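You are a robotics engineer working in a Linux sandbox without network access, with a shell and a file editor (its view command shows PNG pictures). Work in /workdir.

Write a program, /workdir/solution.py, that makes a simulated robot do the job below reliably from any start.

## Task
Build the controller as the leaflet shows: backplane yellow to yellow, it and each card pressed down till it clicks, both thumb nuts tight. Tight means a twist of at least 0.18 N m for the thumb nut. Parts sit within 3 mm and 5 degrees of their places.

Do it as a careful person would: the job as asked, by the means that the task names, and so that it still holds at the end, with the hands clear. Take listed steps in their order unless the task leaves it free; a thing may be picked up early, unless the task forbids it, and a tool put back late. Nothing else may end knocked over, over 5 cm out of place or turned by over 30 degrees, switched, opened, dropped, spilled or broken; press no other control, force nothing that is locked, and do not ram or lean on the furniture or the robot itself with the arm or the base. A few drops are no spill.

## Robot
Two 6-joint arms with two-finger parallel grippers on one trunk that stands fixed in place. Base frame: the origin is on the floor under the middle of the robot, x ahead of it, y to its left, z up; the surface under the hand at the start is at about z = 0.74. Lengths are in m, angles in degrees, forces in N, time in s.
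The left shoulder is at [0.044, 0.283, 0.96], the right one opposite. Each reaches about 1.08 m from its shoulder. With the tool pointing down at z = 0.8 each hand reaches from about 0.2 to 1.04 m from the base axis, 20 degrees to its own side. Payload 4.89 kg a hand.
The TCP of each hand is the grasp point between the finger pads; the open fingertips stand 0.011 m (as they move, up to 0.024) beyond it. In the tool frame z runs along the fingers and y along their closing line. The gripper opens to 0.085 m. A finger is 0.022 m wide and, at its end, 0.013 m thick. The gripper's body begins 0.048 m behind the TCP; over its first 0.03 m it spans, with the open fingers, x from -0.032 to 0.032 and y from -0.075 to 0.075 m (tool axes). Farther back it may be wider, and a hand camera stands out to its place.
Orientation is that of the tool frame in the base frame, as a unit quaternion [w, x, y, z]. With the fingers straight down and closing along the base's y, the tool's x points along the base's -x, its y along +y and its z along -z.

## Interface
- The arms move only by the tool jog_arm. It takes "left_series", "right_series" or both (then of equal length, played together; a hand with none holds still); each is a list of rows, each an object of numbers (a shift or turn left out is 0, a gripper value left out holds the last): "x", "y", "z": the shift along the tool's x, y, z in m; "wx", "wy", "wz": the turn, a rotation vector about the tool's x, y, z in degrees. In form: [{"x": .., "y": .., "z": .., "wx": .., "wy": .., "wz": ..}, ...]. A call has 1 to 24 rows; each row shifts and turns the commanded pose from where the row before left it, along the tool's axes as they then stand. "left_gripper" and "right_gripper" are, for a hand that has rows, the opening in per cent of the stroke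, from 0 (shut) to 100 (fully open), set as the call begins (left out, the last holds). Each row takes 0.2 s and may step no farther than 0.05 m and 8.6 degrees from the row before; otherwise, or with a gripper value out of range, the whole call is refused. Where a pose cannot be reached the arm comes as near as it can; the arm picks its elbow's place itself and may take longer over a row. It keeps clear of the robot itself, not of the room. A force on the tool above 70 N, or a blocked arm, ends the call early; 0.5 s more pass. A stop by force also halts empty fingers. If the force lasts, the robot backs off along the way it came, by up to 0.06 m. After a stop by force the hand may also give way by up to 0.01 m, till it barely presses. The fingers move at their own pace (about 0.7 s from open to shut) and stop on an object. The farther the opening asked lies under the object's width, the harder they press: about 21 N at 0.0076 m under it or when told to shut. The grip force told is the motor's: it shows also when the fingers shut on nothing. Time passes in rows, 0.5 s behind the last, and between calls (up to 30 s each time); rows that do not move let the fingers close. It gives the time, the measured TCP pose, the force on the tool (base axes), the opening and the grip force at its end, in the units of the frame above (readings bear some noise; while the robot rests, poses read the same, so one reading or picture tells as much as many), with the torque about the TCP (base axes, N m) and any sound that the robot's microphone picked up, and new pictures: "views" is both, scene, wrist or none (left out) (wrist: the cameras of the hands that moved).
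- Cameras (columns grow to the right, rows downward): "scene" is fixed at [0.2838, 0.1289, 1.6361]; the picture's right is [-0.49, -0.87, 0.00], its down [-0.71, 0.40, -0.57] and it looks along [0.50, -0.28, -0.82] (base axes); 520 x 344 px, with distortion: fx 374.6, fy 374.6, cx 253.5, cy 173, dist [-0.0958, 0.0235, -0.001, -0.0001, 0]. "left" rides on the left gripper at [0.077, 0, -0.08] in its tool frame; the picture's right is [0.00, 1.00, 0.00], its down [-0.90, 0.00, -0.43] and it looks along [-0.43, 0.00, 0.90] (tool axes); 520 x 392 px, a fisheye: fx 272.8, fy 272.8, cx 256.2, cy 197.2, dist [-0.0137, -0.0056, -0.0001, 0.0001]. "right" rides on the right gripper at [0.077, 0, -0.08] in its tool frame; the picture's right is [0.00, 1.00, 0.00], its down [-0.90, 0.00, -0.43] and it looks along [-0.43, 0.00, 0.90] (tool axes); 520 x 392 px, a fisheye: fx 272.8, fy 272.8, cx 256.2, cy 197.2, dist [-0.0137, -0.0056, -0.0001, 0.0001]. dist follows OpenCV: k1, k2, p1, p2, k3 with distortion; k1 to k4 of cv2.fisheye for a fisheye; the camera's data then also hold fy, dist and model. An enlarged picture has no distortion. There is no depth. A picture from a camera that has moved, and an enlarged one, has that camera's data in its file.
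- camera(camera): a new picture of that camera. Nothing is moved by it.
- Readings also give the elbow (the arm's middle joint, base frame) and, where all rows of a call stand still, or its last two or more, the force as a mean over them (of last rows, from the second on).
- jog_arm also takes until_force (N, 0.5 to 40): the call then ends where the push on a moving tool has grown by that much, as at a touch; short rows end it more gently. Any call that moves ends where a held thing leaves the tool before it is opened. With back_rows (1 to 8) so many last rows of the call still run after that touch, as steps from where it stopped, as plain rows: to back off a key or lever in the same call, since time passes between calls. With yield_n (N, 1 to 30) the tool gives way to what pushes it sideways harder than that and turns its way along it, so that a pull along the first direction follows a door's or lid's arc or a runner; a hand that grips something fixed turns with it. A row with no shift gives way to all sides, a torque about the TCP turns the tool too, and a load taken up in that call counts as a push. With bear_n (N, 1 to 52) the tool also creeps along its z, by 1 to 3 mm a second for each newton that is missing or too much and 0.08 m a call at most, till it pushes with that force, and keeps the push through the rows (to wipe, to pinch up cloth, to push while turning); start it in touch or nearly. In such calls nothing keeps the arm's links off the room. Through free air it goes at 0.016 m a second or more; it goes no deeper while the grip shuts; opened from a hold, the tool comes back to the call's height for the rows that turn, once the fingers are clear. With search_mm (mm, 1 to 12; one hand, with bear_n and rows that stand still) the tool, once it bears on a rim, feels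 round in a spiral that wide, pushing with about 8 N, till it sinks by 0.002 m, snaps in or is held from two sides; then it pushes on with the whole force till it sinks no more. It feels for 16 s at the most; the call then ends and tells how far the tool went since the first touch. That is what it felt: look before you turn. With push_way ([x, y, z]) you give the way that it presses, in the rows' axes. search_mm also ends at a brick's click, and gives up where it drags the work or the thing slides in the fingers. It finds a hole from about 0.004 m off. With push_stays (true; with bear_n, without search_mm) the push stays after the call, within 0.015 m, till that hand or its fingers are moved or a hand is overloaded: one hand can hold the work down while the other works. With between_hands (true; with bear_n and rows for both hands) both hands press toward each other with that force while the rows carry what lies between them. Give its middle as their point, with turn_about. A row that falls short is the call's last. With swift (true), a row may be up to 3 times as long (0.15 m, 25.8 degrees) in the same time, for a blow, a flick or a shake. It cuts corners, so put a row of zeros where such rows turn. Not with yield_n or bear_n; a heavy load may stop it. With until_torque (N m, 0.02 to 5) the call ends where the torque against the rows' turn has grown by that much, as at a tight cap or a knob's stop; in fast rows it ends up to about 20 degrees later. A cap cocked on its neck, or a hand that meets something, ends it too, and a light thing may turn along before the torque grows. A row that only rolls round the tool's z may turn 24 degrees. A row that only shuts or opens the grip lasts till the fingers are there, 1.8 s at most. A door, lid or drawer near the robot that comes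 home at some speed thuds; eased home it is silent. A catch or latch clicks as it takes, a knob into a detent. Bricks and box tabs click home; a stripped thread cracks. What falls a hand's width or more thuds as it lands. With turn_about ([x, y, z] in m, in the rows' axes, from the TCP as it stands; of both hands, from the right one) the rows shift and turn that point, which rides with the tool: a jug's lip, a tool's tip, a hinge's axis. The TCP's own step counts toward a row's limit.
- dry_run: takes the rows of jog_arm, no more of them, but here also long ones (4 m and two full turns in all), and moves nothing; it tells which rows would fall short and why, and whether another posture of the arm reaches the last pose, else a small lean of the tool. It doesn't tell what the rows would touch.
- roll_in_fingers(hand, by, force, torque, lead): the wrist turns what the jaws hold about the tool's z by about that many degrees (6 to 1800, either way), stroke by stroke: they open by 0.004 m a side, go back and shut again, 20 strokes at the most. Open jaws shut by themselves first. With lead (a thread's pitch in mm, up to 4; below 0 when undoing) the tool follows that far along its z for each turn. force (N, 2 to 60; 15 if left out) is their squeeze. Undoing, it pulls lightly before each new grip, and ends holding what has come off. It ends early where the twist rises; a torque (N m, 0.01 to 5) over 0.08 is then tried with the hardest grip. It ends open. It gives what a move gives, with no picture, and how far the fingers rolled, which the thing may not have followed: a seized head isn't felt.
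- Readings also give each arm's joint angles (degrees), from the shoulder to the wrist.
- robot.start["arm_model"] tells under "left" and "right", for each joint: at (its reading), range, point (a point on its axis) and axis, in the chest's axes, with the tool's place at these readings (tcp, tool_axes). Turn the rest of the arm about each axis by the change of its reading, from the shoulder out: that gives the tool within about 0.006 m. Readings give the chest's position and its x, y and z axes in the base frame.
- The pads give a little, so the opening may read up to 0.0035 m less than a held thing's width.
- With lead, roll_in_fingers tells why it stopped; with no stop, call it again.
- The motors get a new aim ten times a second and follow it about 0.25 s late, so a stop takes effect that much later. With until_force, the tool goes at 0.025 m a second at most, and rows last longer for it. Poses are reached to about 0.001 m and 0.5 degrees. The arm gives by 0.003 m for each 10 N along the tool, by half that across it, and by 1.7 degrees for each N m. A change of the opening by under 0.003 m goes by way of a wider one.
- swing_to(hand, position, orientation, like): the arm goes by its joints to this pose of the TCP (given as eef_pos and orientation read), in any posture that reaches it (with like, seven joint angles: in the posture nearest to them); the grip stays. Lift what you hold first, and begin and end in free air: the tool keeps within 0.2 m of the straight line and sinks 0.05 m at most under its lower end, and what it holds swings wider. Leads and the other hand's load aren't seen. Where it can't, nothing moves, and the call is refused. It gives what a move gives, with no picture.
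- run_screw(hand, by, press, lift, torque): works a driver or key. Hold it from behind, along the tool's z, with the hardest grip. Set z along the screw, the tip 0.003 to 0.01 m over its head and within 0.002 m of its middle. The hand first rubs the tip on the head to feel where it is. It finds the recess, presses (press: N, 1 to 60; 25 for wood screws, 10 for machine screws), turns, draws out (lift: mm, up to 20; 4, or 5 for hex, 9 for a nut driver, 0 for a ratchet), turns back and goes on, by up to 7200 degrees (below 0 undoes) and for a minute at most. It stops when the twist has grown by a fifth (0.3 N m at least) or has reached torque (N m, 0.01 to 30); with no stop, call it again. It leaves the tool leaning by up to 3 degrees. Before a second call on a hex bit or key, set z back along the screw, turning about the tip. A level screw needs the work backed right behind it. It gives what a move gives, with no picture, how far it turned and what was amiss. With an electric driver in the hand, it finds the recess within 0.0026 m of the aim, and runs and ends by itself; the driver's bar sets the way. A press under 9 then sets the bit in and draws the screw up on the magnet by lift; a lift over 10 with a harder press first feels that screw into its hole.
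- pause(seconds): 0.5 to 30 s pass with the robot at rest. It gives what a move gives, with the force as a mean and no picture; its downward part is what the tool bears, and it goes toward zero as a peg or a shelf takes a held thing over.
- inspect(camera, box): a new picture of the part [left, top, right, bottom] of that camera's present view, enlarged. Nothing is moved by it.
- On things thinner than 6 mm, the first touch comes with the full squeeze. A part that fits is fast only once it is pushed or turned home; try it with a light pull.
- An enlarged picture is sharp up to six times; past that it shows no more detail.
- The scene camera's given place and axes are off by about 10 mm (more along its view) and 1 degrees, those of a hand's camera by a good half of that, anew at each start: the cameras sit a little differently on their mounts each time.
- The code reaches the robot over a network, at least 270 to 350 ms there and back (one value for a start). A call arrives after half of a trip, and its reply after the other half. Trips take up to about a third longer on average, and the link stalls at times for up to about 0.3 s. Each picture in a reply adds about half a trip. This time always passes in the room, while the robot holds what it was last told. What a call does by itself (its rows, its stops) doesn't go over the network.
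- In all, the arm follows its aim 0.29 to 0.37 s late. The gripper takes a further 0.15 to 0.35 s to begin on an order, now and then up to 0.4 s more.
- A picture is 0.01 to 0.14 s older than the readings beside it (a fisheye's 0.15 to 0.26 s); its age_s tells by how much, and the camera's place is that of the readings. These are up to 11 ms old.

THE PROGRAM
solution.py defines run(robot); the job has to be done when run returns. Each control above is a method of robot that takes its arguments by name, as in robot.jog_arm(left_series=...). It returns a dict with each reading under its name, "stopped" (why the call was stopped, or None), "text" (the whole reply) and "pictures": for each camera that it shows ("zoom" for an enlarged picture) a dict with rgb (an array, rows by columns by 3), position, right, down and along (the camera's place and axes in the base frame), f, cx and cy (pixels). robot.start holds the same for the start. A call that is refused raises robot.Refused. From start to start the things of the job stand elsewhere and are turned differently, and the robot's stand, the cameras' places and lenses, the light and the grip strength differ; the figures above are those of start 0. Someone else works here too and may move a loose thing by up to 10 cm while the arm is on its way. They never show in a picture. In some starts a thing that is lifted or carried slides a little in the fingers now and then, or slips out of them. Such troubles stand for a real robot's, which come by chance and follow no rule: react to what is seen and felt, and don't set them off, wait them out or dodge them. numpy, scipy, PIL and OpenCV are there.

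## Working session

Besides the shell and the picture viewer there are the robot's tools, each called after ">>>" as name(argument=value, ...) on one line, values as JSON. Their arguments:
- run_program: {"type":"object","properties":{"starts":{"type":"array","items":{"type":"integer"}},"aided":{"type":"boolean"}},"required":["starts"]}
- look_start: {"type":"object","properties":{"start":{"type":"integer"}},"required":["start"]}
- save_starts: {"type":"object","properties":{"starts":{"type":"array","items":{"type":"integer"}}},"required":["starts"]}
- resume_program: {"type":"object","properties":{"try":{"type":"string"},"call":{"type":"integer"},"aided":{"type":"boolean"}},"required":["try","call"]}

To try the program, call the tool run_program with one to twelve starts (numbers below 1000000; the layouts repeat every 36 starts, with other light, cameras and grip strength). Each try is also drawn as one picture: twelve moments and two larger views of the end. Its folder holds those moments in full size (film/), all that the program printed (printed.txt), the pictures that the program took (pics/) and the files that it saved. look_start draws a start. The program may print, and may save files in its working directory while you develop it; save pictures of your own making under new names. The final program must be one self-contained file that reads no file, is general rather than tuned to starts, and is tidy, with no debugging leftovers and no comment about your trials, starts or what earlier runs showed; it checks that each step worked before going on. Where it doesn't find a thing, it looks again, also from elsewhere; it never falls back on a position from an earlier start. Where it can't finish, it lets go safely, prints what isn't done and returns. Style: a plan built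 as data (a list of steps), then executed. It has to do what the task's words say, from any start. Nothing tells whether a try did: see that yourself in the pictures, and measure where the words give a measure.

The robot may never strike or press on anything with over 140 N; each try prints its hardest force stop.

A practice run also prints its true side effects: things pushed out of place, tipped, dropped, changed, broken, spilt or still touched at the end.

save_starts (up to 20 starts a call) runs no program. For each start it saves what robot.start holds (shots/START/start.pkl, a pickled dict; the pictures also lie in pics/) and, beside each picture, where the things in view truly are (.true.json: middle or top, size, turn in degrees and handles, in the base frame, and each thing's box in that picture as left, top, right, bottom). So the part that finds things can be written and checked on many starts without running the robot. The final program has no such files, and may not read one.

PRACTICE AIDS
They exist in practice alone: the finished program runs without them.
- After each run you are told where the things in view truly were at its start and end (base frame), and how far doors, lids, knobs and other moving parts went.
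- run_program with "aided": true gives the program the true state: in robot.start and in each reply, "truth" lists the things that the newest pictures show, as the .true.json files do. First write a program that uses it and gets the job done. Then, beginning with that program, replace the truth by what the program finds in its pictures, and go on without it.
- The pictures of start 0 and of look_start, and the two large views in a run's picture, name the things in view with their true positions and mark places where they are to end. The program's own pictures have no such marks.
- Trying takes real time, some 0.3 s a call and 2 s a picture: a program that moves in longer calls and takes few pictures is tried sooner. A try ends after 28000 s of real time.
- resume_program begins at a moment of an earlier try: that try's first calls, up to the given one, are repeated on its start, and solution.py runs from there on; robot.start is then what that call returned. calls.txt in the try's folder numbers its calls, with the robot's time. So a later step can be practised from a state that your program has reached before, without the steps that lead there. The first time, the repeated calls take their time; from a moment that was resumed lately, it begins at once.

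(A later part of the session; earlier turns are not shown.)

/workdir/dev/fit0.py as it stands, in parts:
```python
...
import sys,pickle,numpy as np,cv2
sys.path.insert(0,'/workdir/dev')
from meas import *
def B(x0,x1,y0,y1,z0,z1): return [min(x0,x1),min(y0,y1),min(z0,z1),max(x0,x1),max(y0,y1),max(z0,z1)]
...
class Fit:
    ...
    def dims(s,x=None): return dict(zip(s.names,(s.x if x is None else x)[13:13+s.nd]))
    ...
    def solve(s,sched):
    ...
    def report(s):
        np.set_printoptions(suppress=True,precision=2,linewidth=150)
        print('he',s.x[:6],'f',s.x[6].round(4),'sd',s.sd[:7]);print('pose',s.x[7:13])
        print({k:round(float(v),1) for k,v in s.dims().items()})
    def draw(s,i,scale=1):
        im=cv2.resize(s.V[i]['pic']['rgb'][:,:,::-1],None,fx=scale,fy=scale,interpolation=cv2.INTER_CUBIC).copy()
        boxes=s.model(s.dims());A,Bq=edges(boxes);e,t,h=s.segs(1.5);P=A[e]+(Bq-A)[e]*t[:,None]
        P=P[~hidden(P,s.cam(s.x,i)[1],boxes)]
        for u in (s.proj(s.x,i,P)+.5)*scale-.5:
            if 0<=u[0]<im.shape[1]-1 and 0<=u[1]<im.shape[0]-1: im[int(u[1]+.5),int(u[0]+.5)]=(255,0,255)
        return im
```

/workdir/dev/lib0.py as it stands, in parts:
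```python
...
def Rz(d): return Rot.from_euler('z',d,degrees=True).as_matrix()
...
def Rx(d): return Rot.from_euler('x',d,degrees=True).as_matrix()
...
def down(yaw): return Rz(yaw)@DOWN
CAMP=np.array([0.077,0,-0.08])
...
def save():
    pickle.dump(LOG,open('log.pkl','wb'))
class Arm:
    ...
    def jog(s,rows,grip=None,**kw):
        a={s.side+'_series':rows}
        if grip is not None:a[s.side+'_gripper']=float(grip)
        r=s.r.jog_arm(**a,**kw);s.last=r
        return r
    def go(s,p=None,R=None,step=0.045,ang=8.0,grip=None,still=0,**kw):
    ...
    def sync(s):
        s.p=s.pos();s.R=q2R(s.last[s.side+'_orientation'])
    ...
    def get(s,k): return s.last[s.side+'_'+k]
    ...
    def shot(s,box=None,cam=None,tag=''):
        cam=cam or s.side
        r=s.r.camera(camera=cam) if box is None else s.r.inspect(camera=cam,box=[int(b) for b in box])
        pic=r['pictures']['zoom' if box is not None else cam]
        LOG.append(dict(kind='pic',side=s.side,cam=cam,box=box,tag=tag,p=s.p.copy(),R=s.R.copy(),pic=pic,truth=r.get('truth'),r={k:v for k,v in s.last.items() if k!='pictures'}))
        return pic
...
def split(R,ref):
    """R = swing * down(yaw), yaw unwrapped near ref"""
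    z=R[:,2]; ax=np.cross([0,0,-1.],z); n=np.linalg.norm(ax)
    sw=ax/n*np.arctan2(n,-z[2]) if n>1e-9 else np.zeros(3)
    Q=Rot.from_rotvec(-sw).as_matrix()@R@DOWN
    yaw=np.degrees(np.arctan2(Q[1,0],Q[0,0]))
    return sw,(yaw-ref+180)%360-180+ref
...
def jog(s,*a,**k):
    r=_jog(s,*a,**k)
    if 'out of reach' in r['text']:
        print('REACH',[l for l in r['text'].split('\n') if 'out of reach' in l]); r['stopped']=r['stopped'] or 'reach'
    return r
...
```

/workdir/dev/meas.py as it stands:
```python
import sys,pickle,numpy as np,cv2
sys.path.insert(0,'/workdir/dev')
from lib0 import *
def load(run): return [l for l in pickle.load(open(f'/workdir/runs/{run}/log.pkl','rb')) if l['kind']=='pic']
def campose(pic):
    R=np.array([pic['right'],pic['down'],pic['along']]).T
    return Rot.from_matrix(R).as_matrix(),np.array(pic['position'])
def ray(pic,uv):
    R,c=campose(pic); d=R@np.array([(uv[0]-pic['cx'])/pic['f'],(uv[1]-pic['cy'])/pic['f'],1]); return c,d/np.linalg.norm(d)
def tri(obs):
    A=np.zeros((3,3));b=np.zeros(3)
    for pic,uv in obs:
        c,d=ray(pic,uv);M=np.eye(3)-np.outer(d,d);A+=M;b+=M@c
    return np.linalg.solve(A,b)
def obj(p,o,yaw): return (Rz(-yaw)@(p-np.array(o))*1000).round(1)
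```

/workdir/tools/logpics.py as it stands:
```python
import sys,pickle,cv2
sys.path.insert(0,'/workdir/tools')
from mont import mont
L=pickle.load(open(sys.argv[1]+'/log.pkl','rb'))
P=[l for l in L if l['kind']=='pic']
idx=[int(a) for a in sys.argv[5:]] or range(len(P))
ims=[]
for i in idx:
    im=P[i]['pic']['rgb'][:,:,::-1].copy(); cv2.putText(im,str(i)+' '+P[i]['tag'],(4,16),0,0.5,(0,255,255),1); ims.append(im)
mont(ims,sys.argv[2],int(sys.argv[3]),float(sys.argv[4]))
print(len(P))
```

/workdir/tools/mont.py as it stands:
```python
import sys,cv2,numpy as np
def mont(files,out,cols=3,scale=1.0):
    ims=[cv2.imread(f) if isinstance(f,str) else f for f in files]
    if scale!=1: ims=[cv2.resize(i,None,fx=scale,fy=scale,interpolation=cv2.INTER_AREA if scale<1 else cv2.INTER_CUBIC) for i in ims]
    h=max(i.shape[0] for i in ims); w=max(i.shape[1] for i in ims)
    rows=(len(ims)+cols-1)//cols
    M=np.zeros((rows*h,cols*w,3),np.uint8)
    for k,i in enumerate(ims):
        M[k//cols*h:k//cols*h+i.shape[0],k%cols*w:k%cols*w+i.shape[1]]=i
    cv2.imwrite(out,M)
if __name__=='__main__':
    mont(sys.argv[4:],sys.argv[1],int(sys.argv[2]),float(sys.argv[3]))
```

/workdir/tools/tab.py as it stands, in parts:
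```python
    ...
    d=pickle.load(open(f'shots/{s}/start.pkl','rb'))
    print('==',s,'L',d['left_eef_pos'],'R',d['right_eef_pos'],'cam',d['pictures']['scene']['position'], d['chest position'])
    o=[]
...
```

View /workdir/v/a.png

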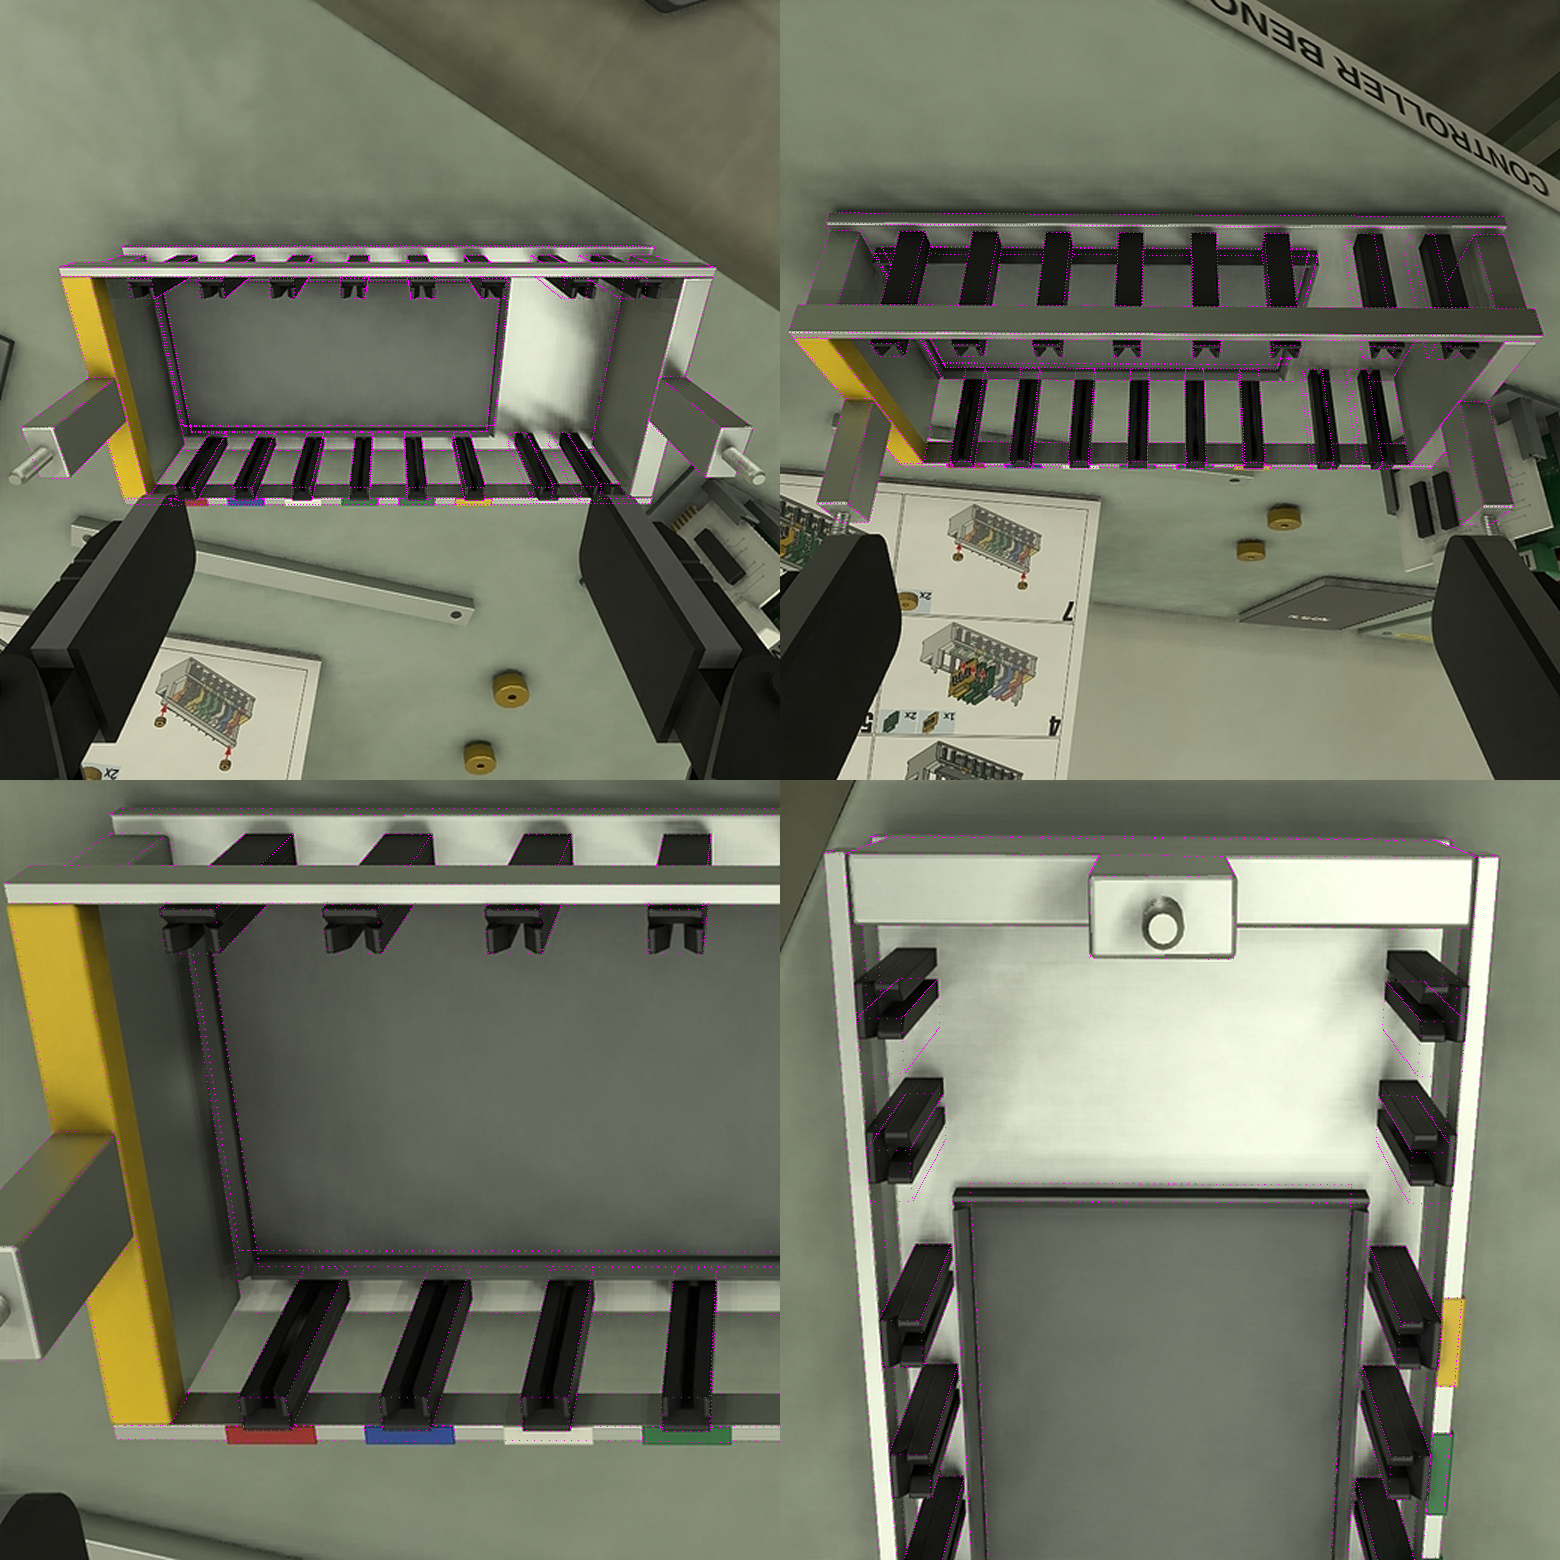

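```bash
cd /workdir; cat > /tmp/c.py <<'E'
import sys; sys.path.insert(0,'/workdir/dev');sys.path.insert(0,'/workdir/tools')
from fit0 import *
from mont import mont
V=load('008_start0')[:14]+load('006_start0')[:12]
def model(d):
    g=type('o',(),d);b=[B(-g.L,g.L,-g.W,g.W,0,g.fl)]
    for s in(-1,1):
        b+=[B(s*g.wi,s*g.L,-g.ri,g.ri,g.fl,g.H),B(-g.L,g.L,s*g.ri,s*g.W,g.rz,g.H),B(s*g.wi,s*g.L,-g.py,g.py,g.H,g.pz)]
        b+=[B(g.t0,g.t1,s*g.ty,s*(g.ty+g.tw),g.fl,g.tz)]
        for x in [g.s0+g.pitch*i for i in range(6)]+[g.s6,g.s7]:
            b+=[B(x-g.gw,x+g.gw,s*g.gi,s*g.go,g.fl,g.gz)]
    b+=[B(g.t0,g.t0-g.tw,-g.ty,g.ty,g.fl,g.tz),B(g.t1,g.t1+g.tw,-g.ty,g.ty,g.fl,g.tz)]
    for i in (0,1,3,4,5):
        x=g.s0+g.pitch*i;b+=[B(x-g.mw,x+g.mw,-g.W,-g.ri,g.H,g.H+.4)]
    return b
d=dict(L=130,W=58,fl=4,wi=118,ri=54.5,H=56,rz=44,py=11,pz=100,t0=-112.5,t1=56.5,ty=41.5,tw=3,tz=11,s0=-98,pitch=28,s6=77,s7=102,gw=4.7,gi=46,go=54,gz=57.5,mw=9)
F=Fit(V,model,d,[0.712,-0.15,0.74,119],fixed=['L','W'])
F.x[:7]=pickle.load(open('/tmp/cage.pkl','rb'))[:7];F.x[13+F.nd:]=pickle.load(open('/tmp/cage.pkl','rb'))[13+F.nd:];F.x[7:13]=pickle.load(open('/tmp/cage.pkl','rb'))[7:13]
F.solve([8,6,5,4,3,3,2,2]);F.report()
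E=F.x[13+F.nd:].reshape(-1,6)
D=[]
for v in V:
    Rc,c=campose(v['pic']);R=Rc@CAMR.T;p=c*1000-R@CAMP*1000
    D.append(np.r_[p-v['p']*1000,Rot.from_matrix(v['R'].T@R).as_rotvec(degrees=True),(np.array(v['r']['right_eef_pos'])-v['p'])*1000,Rot.from_matrix(v['R'].T@q2R(v['r']['right_orientation'])).as_rotvec(degrees=True)])
D=np.array(D)
print('true-cmd',E.std(0));print('cam-cmd',D[:,:6].std(0),'read-cmd',D[:,6:].std(0));print('true-cam',(E-D[:,:6]).std(0));print('true-read',(E-D[:,6:]).std(0))
print('corr',[np.corrcoef(E[:,i],D[:,i])[0,1].round(2) for i in range(6)],[np.corrcoef(E[:,i],D[:,6+i])[0,1].round(2) for i in range(6)])
mont([F.draw(i,1.5)[:,:] for i in (8,21)],'/workdir/v/a.png',2)
G=Fit(V,model,F.dims(),[0.712,-0.15,0.74,119],fixed=list(d),src='cam');G.x[:13]=F.x[:13]
G.solve([8,6,5,4,3,3,2,2]);G.report();print(G.x[13+F.nd:].reshape(-1,6).std(0))
E
time python3 /tmp/c.py
```

```text
n 11803 med 0.29
he [ 0.68 -0.77  9.86 -0.32  0.1  -0.01] f -0.0006 sd [0.47 0.32 0.55 0.07 0.1  0.15 0.  ]
pose [-0.03 -0.15  0.    0.    0.   -0.15]
{'L': 130.0, 'W': 58.0, 'fl': 5.6, 'wi': 118.5, 'ri': 54.4, 'H': 55.3, 'rz': 43.4, 'py': 10.8, 'pz': 99.8, 't0': -113.0, 't1': 56.5, 'ty': 41.5, 'tw': 3.4, 'tz': 10.7, 's0': -98.3, 'pitch': 28.1, 's6': 78.2, 's7': 104.2, 'gw': 4.8, 'gi': 46.2, 'go': 54.1, 'gz': 57.5, 'mw': 9.1}
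true-cmd [0.49 0.48 0.35 0.14 0.12 0.14]
cam-cmd [0.76 0.71 0.8  0.14 0.15 0.17] read-cmd [0.54 0.67 0.58 0.19 0.18 0.14]
true-cam [0.86 0.76 0.74 0.08 0.11 0.06]
true-read [0.63 0.64 0.56 0.1  0.12 0.07]
corr [np.float64(0.1), np.float64(0.23), np.float64(0.39), np.float64(0.84), np.float64(0.68), np.float64(0.94)] [np.float64(0.25), np.float64(0.43), np.float64(0.36), np.float64(0.85), np.float64(0.74), np.float64(0.87)]
n 11794 med 0.28
he [ 0.6  -0.53  9.71 -0.3   0.11 -0.06] f -0.0007 sd [0.46 0.29 0.47 0.07 0.09 0.15 0.  ]
pose [ 0.08 -0.09  0.    0.    0.   -0.04]
{'L': 130.0, 'W': 58.0, 'fl': 5.6, 'wi': 118.5, 'ri': 54.4, 'H': 55.3, 'rz': 43.4, 'py': 10.8, 'pz': 99.8, 't0': -113.0, 't1': 56.5, 'ty': 41.5, 'tw': 3.4, 'tz': 10.7, 's0': -98.3, 'pitch': 28.1, 's6': 78.2, 's7': 104.2, 'gw': 4.8, 'gi': 46.2, 'go': 54.1, 'gz': 57.5, 'mw': 9.1}
[0.62 0.55 0.59 0.07 0.07 0.05]
real	0m25.713s
user	0m22.576s
sys	0m8.372s
```

```bash
cd /workdir; cat > /tmp/d.py <<'E'
import sys; sys.path.insert(0,'/workdir/dev');sys.path.insert(0,'/workdir/tools')
from fit0 import *
from mont import mont
A=load('007_start0');he=np.array([0.6,-0.6,9.7,-0.3,0.1,-0.04,0])
ims=[]
def bp(d):
    g=type('o',(),d);b=[B(-g.L,g.L,-g.W,g.W,0,g.t),B(g.y0,g.y1,-g.yw,g.yw,g.t,g.t+.2)]
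    for i in range(6):
        x=g.s0+g.pitch*i;b+=[B(x-g.cw,x+g.cw,g.c0,g.c1,g.t,g.H)]
    return b
F=Fit(A[:4],bp,dict(L=84,W=41,t=1.8,y0=-83.5,y1=-77,yw=40,s0=-70,pitch=28,cw=5.2,c0=-38,c1=27,H=12),[0.705,-0.486,0.74,-53],he=he,fixed=['L','W'],src='cam',sig=(.7,.08))
sg=F.sig.copy();F.sig[13:13+F.nd]=1e-4;F.solve([12,8]);F.sig=sg;F.solve([8,6,4,3,2]);F.report();ims+=[F.draw(0),F.draw(2)]
def fan(d):
    g=type('o',(),d);b=[]
    b+=[B(-g.t,g.t,-g.w,g.w,0,g.H),B(-g.ht,g.ht,-g.hw,g.hw,g.H,g.T),B(-g.rt,g.rt,-g.rw,g.rw,g.r0,g.r1)]
    X=g.dx
    b+=[B(X-g.ft,X+g.ft,-g.fw,g.fw,0,g.fH),B(X-g.fht,X+g.fht,-g.fhw,g.fhw,g.fH,g.fT),B(X-g.rt,X+g.rt,-g.rw,g.rw,g.r0,g.r1)]
    for x in (0,X):
        for s in (-1,1): b+=[B(x-g.gw,x+g.gw,s*g.gi,s*g.go,0,g.gz)]
    b+=[B(g.p0,g.p1,-g.pw,g.pw,-5,0)]
    return b
F=Fit(A[4:8],fan,dict(t=9,w=45,H=80,ht=5,hw=25,T=94,rt=1,rw=50,r0=2,r1=70,dx=-50,ft=4,fw=45,fH=80,fht=4,fhw=25,fT=94,gw=5,gi=47,go=54,gz=30,p0=-70,p1=20,pw=60),[0.86,-0.405,0.745,-90],he=he,src='cam',sig=(.7,.08))
sg=F.sig.copy();F.sig[13:13+F.nd]=1e-4;F.solve([12,8]);F.sig=sg;F.solve([14,12,10,8,6,4,3,2]);F.report();ims+=[F.draw(1),F.draw(3)]
def cards(d):
    g=type('o',(),d);b=[]
    for i in range(6):
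        x=g.pitch*(i-2.5)
        b+=[B(x-g.t,x+g.t,-g.w,g.w,g.z0,g.H),B(x-g.ht,x+g.ht,-g.hw,g.hw,g.h0,87),B(x-g.t,x+g.t,g.c0,g.c1,0,g.z0)]
        for s in (-1,1): b+=[B(x-g.gw,x+g.gw,s*g.gi,s*g.go,0,g.gz)]
    b+=[B(-g.pl,g.pl,-g.pw,g.pw,-5,0)]
    return b
F=Fit(A[13:17],cards,dict(pitch=34,t=.8,w=50,z0=8,H=72,ht=4,hw=24,h0=68,c0=-36,c1=24,gw=4.7,gi=46,go=54,gz=30,pl=103,pw=60),[0.74,0.151,0.745,-90],src='cam',sig=(.7,.08),pose_sig=(.5,2,0.01,0.001,0.001,.2))
sg=F.sig.copy();F.sig[13:13+F.nd]=1e-4;F.sig[6]=sg[6]=1e-4;F.solve([16,12,8]);F.sig=sg;F.solve([12,10,8,6,4,3,2]);F.report();ims+=[F.draw(1),F.draw(2)]
mont(ims,'/workdir/v/a.png',3)
E
time python3 /tmp/d.py
```

```text
n 852 med 0.35
n 854 med 0.15
he [ 0.6  -0.6   9.7  -0.3   0.1  -0.04] f 0.0 sd [0. 0. 0. 0. 0. 0. 0.]
pose [ 0.02 -0.54 -0.    0.    0.    0.05]
{'L': 84.0, 'W': 41.0, 't': 0.6, 'y0': -83.4, 'y1': -76.4, 'yw': 40.0, 's0': -70.0, 'pitch': 28.0, 'cw': 5.2, 'c0': -38.2, 'c1': 26.4, 'H': 10.4}
n 660 med 1.18
n 694 med 0.31
he [ 0.6  -0.6   9.7  -0.3   0.1  -0.04] f 0.0 sd [0. 0. 0. 0. 0. 0. 0.]
pose [ 0.43 -0.17 -0.    0.    0.   -0.17]
{'t': 8.9, 'w': 43.7, 'H': 79.0, 'ht': 5.9, 'hw': 23.7, 'T': 93.0, 'rt': 0.8, 'rw': 49.9, 'r0': 2.0, 'r1': 69.6, 'dx': -49.8, 'ft': 3.8, 'fw': 43.7, 'fH': 79.6, 'fht': 3.7, 'fhw': 23.6, 'fT': 93.1, 'gw': 4.8, 'gi': 45.9, 'go': 53.9, 'gz': 34.7, 'p0': -74.5, 'p1': 21.6, 'pw': 55.7}
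n 1580 med 1.14
n 1569 med 0.49
he [ 4.53 -0.65  5.56 -0.2  -0.99 -0.08] f 0.0 sd [0.72 0.55 0.88 0.09 0.11 0.12 0.  ]
pose [ 0.4  -1.84 -0.    0.    0.   -0.05]
{'pitch': 34.1, 't': 0.8, 'w': 50.2, 'z0': 8.5, 'H': 73.3, 'ht': 5.8, 'hw': 23.7, 'h0': 69.9, 'c0': -35.1, 'c1': 22.2, 'gw': 4.5, 'gi': 46.3, 'go': 54.4, 'gz': 35.5, 'pl': 102.2, 'pw': 56.2}
real	0m6.790s
user	0m6.050s
sys	0m2.872s
```

View /workdir/v/a.png

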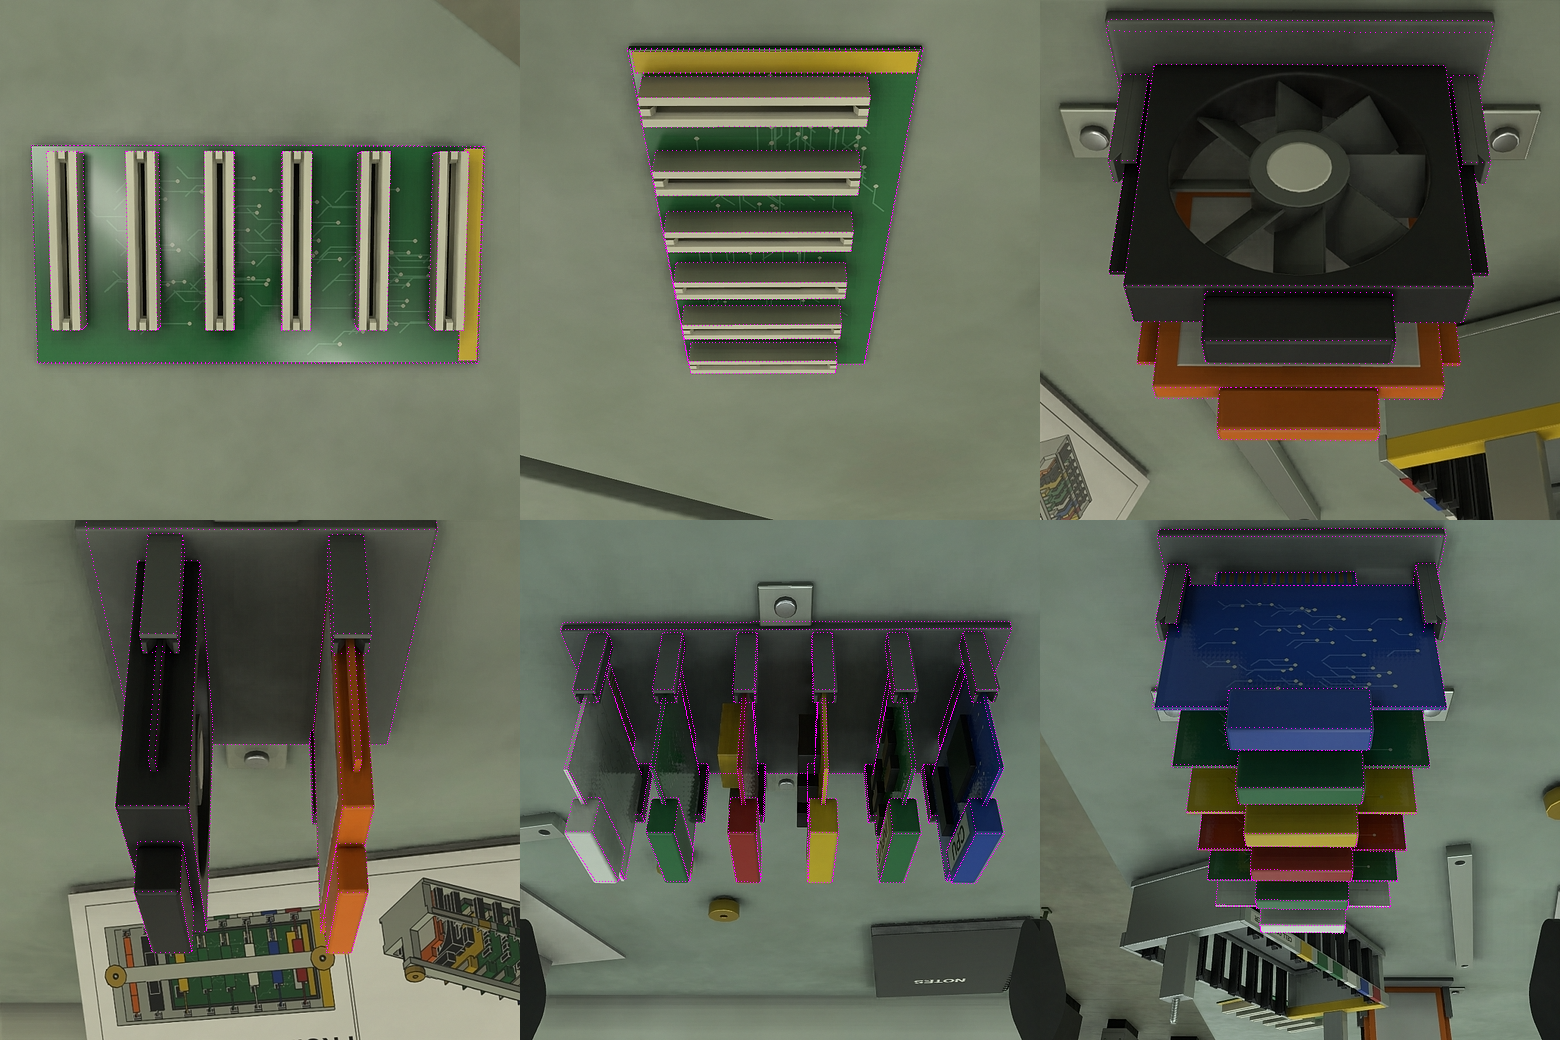

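```bash
cd /workdir; cat >> dev/lib0.py <<'E'
def Z(n,cx=256,cy=197): return [cx-n//2,cy-n//2,cx+n//2,cy+n//2]
def brief(a,tag=''):
    r=a.last;s=a.side
    extra=[l for l in r['text'].split('\n') if not l.startswith(('time','left_','right_','chest','left joints','right joints'))]
    print(tag,'t',r['time'],'p',r[s+'_eef_pos'],'F',r[s+'_ft_force'],'T',r[s+'_wrist_torque'],'w',r[s+'_width'],r[s+'_finger_force'],r['stopped'],extra)
E
cat > solution.py <<'E'
import sys; sys.path.insert(0,'/workdir/dev')
from lib0 import *
def run(robot):
    R=Arm(robot,'right');L=Arm(robot,'left')
    # side view of the right hand
    R.go([0.7,-0.05,1.0],down(90),grip=15,still=3)
    Rl=Rx(-64.5)@down(-90)
    L.go(np.array([0.7,0.3,1.05])-Rl@CAMP,Rl,still=1);brief(L);L.shot(Z(200),tag='w15')
    R.go(grip=55,still=4);L.shot(Z(200),tag='w55')
    R.go(R=down(0),grip=15,still=4);L.shot(Z(200),tag='w15b')
    R.go(R=down(90),grip=15,still=1);L.shot(Z(200),tag='w15b')
    L.go([0.5,0.5,1.1],down(0))
    save()
    R.go([0.66,-0.35,1.0],down(0))
    for g in (0,30,60,100):
        R.go([0.66,-0.35,0.775],grip=g,still=3);brief(R,'above')
        r=R.jog([dict(z=0.003)]*10,until_force=5);brief(R,f'touch {g}')
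        r=R.jog([dict(z=0)]*3);brief(R,'rest')
        R.sync()
    R.go([0.66,-0.35,0.85]);brief(R,'up')
    bp=np.array([0.705,-0.4865,0.74]);Cb=Rz(-53)
    o=np.array([0.712,-0.15,0.74]);C=Rz(119)
    g=bp+Cb@[0,-0.002,0]
    R.go(g+[0,0,0.06],down(-53-90),grip=43/85*100,still=3);brief(R,'over');R.shot(Z(300),tag='bp')
    R.go(g+[0,0,0.0255],step=0.01,still=2,until_force=8);brief(R,'down');R.shot(Z(300),tag='bp')
    R.go(grip=0,still=4);brief(R,'shut')
    R.go(g+[0,0,0.16],still=2);brief(R,'lift');R.shot(Z(330),tag='bp')
    t=o+C@[-0.028,-0.002,0]
    R.go(t+[0,0,0.16],down(119-90),still=2);brief(R,'over');R.shot(Z(330),tag='bp')
    R.go(t+[0,0,0.045],step=0.02,still=2);brief(R,'in');R.shot(Z(330),tag='bp')
    for k in range(22):
        R.go(t+[0,0,0.044-k*0.001],still=2);brief(R,f'z {44-k}')
        if R.get('ft_force')[2]>50:break
    R.shot(Z(330),tag='bp')
    save()
E
```

```text
(no output)
```

>>> run_program(starts=[0])

```text
start 0: the program ran to its end; ended at 112 s after 59 calls; force stops 0; side effects: cc plane is still touched; picture: runs/009_start0/film.png
truly, at the start (base frame, m): card cage middle [0.712, -0.15, 0.799], turned 119.0 degrees; fan cassette middle [0.86, -0.405, 0.792], turned -90.0 degrees; air filter middle [0.86, -0.355, 0.792], turned -90.0 degrees; retaining bar middle [0.885, -0.136, 0.745], turned 103.0 degrees; backplane middle [0.705, -0.486, 0.746], turned -53.0 degrees; red plug-in card middle [0.74, 0.129, 0.788], turned -90.0 degrees; blue plug-in card middle [0.74, 0.234, 0.788], turned -90.0 degrees; white plug-in card middle [0.74, 0.064, 0.788], turned -90.0 degrees; green plug-in card middle [0.74, 0.2, 0.788], turned -90.0 degrees; green plug-in card middle [0.74, 0.098, 0.788],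 turned -90.0 degrees; yellow plug-in card middle [0.74, 0.164, 0.788], turned -90.0 degrees; thumb nut middle [0.907, 0.066, 0.747], turned 131.0 degrees; thumb nut middle [0.994, 0.095, 0.747], turned -70.0 degrees
truly, at the end (base frame, m): card cage middle [0.712, -0.15, 0.799], turned 119.0 degrees; fan cassette middle [0.86, -0.405, 0.792], turned -90.0 degrees; air filter middle [0.86, -0.355, 0.792], turned -90.0 degrees; retaining bar middle [0.885, -0.136, 0.745], turned 103.0 degrees; backplane middle [0.726, -0.174, 0.757], turned 119.0 degrees; red plug-in card middle [0.74, 0.129, 0.788], turned -90.0 degrees; blue plug-in card middle [0.74, 0.234, 0.788], turned -90.0 degrees; white plug-in card middle [0.74, 0.064, 0.788], turned -90.0 degrees; green plug-in card middle [0.74, 0.2, 0.788], turned -90.0 degrees; green plug-in card middle [0.74, 0.098, 0.788], turned -90.0 degrees; yellow plug-in card middle [0.74, 0.164, 0.788], turned -90.0 degrees; thumb nut middle [0.907, 0.066, 0.747], turned 131.0 degrees; thumb nut middle [0.994, 0.095, 0.747], turned -70.0 degrees; leaflet middle [1.1, -0.251, 0.873], turned -74.0 degrees
r t 73.5 p [0.7287, -0.1736, 0.9004] F [-0.1, -0.9, -2.2] T [0.01, -0.02, 0.04] w 0.0383 20.8 None []
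in t 76.5 p [0.7281, -0.1739, 0.7847] F [-0.2, 0.5, -1.4] T [0.01, 0.01, -0.03] w 0.0383 20.8 None []
z 44 t 78.6 p [0.729, -0.1732, 0.7836] F [-0.1, -0.3, -0.5] T [-0.02, 0.0, 0.01] w 0.0383 20.7 None []
z 43 t 80.2 p [0.729, -0.1733, 0.7836] F [0.0, -0.2, -1.5] T [0.0, 0.02, 0.0] w 0.0383 20.8 None []
z 42 t 81.8 p [0.7286, -0.1739, 0.7818] F [0.6, -0.1, -0.8] T [-0.03, -0.01, -0.02] w 0.0383 21.3 None []
z 41 t 83.3 p [0.7289, -0.1729, 0.7811] F [0.6, 0.2, -1.0] T [-0.01, 0.01, -0.01] w 0.0383 20.3 None []
z 40 t 84.8 p [0.7289, -0.1729, 0.7808] F [-0.5, -0.7, -0.9] T [-0.01, 0.0, -0.03] w 0.0383 20.5 None []
z 39 t 86.4 p [0.7282, -0.1735, 0.7797] F [-2.4, 0.9, 0.1] T [-0.07, 0.01, 0.01] w 0.0383 21.0 None []
z 38 t 87.9 p [0.7282, -0.1735, 0.7796] F [-3.9, 1.4, 2.6] T [-0.04, 0.01, -0.01] w 0.0383 21.0 None []
z 37 t 89.5 p [0.7282, -0.1735, 0.7796] F [-4.4, 0.4, 2.4] T [-0.05, -0.01, 0.0] w 0.0383 20.6 None []
z 36 t 91.0 p [0.7281, -0.1735, 0.7795] F [-4.6, 1.0, 4.0] T [-0.05, 0.04, 0.01] w 0.0383 20.7 None []
z 35 t 92.6 p [0.7272, -0.1723, 0.7777] F [-5.7, 1.9, 6.4] T [0.05, 0.18, 0.36] w 0.0383 21.3 None ['heard: snap']
z 34 t 94.1 p [0.7288, -0.1729, 0.7774] F [-3.9, 1.5, 4.7] T [-0.29, 0.03, 0.08] w 0.0383 21.3 None []
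z 33 t 95.7 p [0.7288, -0.1729, 0.7773] F [-6.7, 0.6, 7.6] T [0.18, 0.23, -0.05] w 0.0383 21.2 None []
z 32 t 97.2 p [0.7288, -0.1729, 0.7773] F [-5.8, -0.1, 8.2] T [0.18, 0.25, -0.03] w 0.0383 20.6 None []
z 31 t 98.7 p [0.7289, -0.1729, 0.7773] F [-5.9, -0.3, 11.7] T [0.13, 0.26, -0.03] w 0.0383 21.1 None []
z 30 t 100.3 p [0.7289, -0.1729, 0.7772] F [-7.8, -0.4, 13.3] T [0.09, 0.23, 0.0] w 0.0383 20.5 None []
z 29 t 101.9 p [0.7289, -0.1729, 0.7772] F [-6.4, -0.5, 14.3] T [0.0, 0.23, 0.0] w 0.0383 20.5 None []
z 28 t 103.5 p [0.7289, -0.1729, 0.7772] F [-7.6, -1.0, 16.8] T [-0.02, 0.19, 0.06] w 0.0383 20.6 None []
z 27 t 105.0 p [0.7283, -0.1731, 0.776] F [-7.4, -0.4, 17.8] T [0.03, 0.14, -0.01] w 0.0383 20.9 None []
z 26 t 106.5 p [0.7285, -0.1731, 0.7755] F [-8.6, -0.3, 17.8] T [0.01, 0.17, 0.04] w 0.0383 21.2 None []
z 25 t 108.1 p [0.7282, -0.1725, 0.7751] F [-8.1, 2.0, 20.5] T [0.04, 0.18, 0.03] w 0.0383 20.6 None []
z 24 t 109.6 p [0.7282, -0.1725, 0.7751] F [-8.7, 1.8, 23.2] T [0.01, 0.15, 0.01] w 0.0383 20.6 None []
z 23 t 111.2 p [0.7283, -0.1725, 0.7751] F [-8.3, 1.1, 26.4] T [0.04, 0.22, 0.03] w 0.0383 20.7 None []
```

```bash
cd /workdir; D=$(ls -d runs/*|tail -1); head -22 $D/printed.txt; python3 tools/logpics.py $D v/a.png 3 1 0 1 2 5 8 9
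```

```text
 t 8.1 p [0.7016, 0.1941, 1.0846] F [0.1, 0.1, -0.9] T [0.01, 0.04, 0.01] w 0.0854 0.1 None []
above t 30.3 p [0.6602, -0.351, 0.7745] F [-0.2, 0.3, -0.1] T [-0.02, 0.02, -0.02] w 0.0001 15.6 None []
touch 0 t 32.4 p [0.6588, -0.3506, 0.7639] F [0.4, -0.2, 1.4] T [-0.01, 0.02, 0.01] w 0.0001 15.6 stopped in row 6 (right hand): the force on the tool changed by as much as was asked; the commanded pose now lies on the row's line, as far along as the tool got ["stopped in row 6 (right hand): the force on the tool changed by as much as was asked; the commanded pose now lies on the row's line, as far along as the tool got"]
rest t 34.0 p [0.6588, -0.3507, 0.7639] F [0.2, -0.6, 0.7] T [-0.01, 0.01, -0.01] w 0.0001 15.5 None []
above t 35.7 p [0.661, -0.3486, 0.7742] F [0.2, -0.4, 0.4] T [0.02, -0.02, 0.0] w 0.0257 0.1 None []
touch 30 t 37.9 p [0.6608, -0.3484, 0.7636] F [-0.1, 0.6, 0.3] T [0.0, 0.02, 0.0] w 0.0257 0.0 stopped in row 6 (right hand): the force on the tool changed by as much as was asked; the commanded pose now lies on the row's line, as far along as the tool got ["stopped in row 6 (right hand): the force on the tool changed by as much as was asked; the commanded pose now lies on the row's line, as far along as the tool got"]
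rest t 39.4 p [0.6608, -0.3484, 0.7636] F [-0.4, 0.8, -0.2] T [0.01, -0.01, -0.02] w 0.0257 0.1 None []
above t 41.2 p [0.6606, -0.3495, 0.7759] F [-0.4, 0.3, -0.1] T [-0.04, 0.01, -0.03] w 0.0506 0.1 None []
touch 60 t 43.4 p [0.6599, -0.3506, 0.7611] F [0.2, -0.3, 0.5] T [0.01, -0.01, -0.03] w 0.0506 0.0 stopped in row 7 (right hand): the force on the tool changed by as much as was asked; the commanded pose now lies on the row's line, as far along as the tool got ["stopped in row 7 (right hand): the force on the tool changed by as much as was asked; the commanded pose now lies on the row's line, as far along as the tool got"]
rest t 45.0 p [0.6599, -0.3506, 0.7611] F [0.7, 0.4, 0.1] T [-0.02, 0.02, -0.01] w 0.0506 0.1 None []
above t 46.7 p [0.66, -0.351, 0.7744] F [-0.4, 0.2, 0.1] T [-0.04, -0.02, 0.02] w 0.0849 0.0 None []
touch 100 t 49.6 p [0.6593, -0.3493, 0.7506] F [-0.5, 0.0, 0.5] T [-0.03, -0.01, 0.01] w 0.0852 0.3 stopped in row 10 (right hand): the force on the tool changed by as much as was asked; the commanded pose now lies on the row's line, as far along as the tool got ["stopped in row 10 (right hand): the force on the tool changed by as much as was asked; the commanded pose now lies on the row's line, as far along as the tool got"]
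rest t 51.2 p [0.6593, -0.3493, 0.7506] F [-0.2, -0.9, 0.2] T [0.03, 0.02, 0.02] w 0.0852 0.4 None []
up t 52.7 p [0.6605, -0.3502, 0.8522] F [-0.6, 0.0, 0.2] T [-0.03, -0.01, 0.02] w 0.0847 0.0 None []
over t 58.0 p [0.7042, -0.4878, 0.8009] F [0.6, 0.4, 0.0] T [0.0, 0.03, -0.01] w 0.0429 0.1 None []
down t 61.2 p [0.7035, -0.4893, 0.7662] F [0.2, 0.4, 0.2] T [0.01, 0.01, -0.02] w 0.0429 0.0 None []
shut t 64.1 p [0.7037, -0.4893, 0.7663] F [-0.8, 0.1, 0.1] T [0.0, 0.0, -0.03] w 0.0383 20.7 None []
lift t 66.1 p [0.7046, -0.4892, 0.9012] F [0.3, -0.3, -0.3] T [0.01, 0.01, -0.01] w 0.0383 20.5 None []
over t 73.5 p [0.7287, -0.1736, 0.9004] F [-0.1, -0.9, -2.2] T [0.01, -0.02, 0.04] w 0.0383 20.8 None []
in t 76.5 p [0.7281, -0.1739, 0.7847] F [-0.2, 0.5, -1.4] T [0.01, 0.01, -0.03] w 0.0383 20.8 None []
z 44 t 78.6 p [0.729, -0.1732, 0.7836] F [-0.1, -0.3, -0.5] T [-0.02, 0.0, 0.01] w 0.0383 20.7 None []
z 43 t 80.2 p [0.729, -0.1733, 0.7836] F [0.0, -0.2, -1.5] T [0.0, 0.02, 0.0] w 0.0383 20.8 None []
10
```

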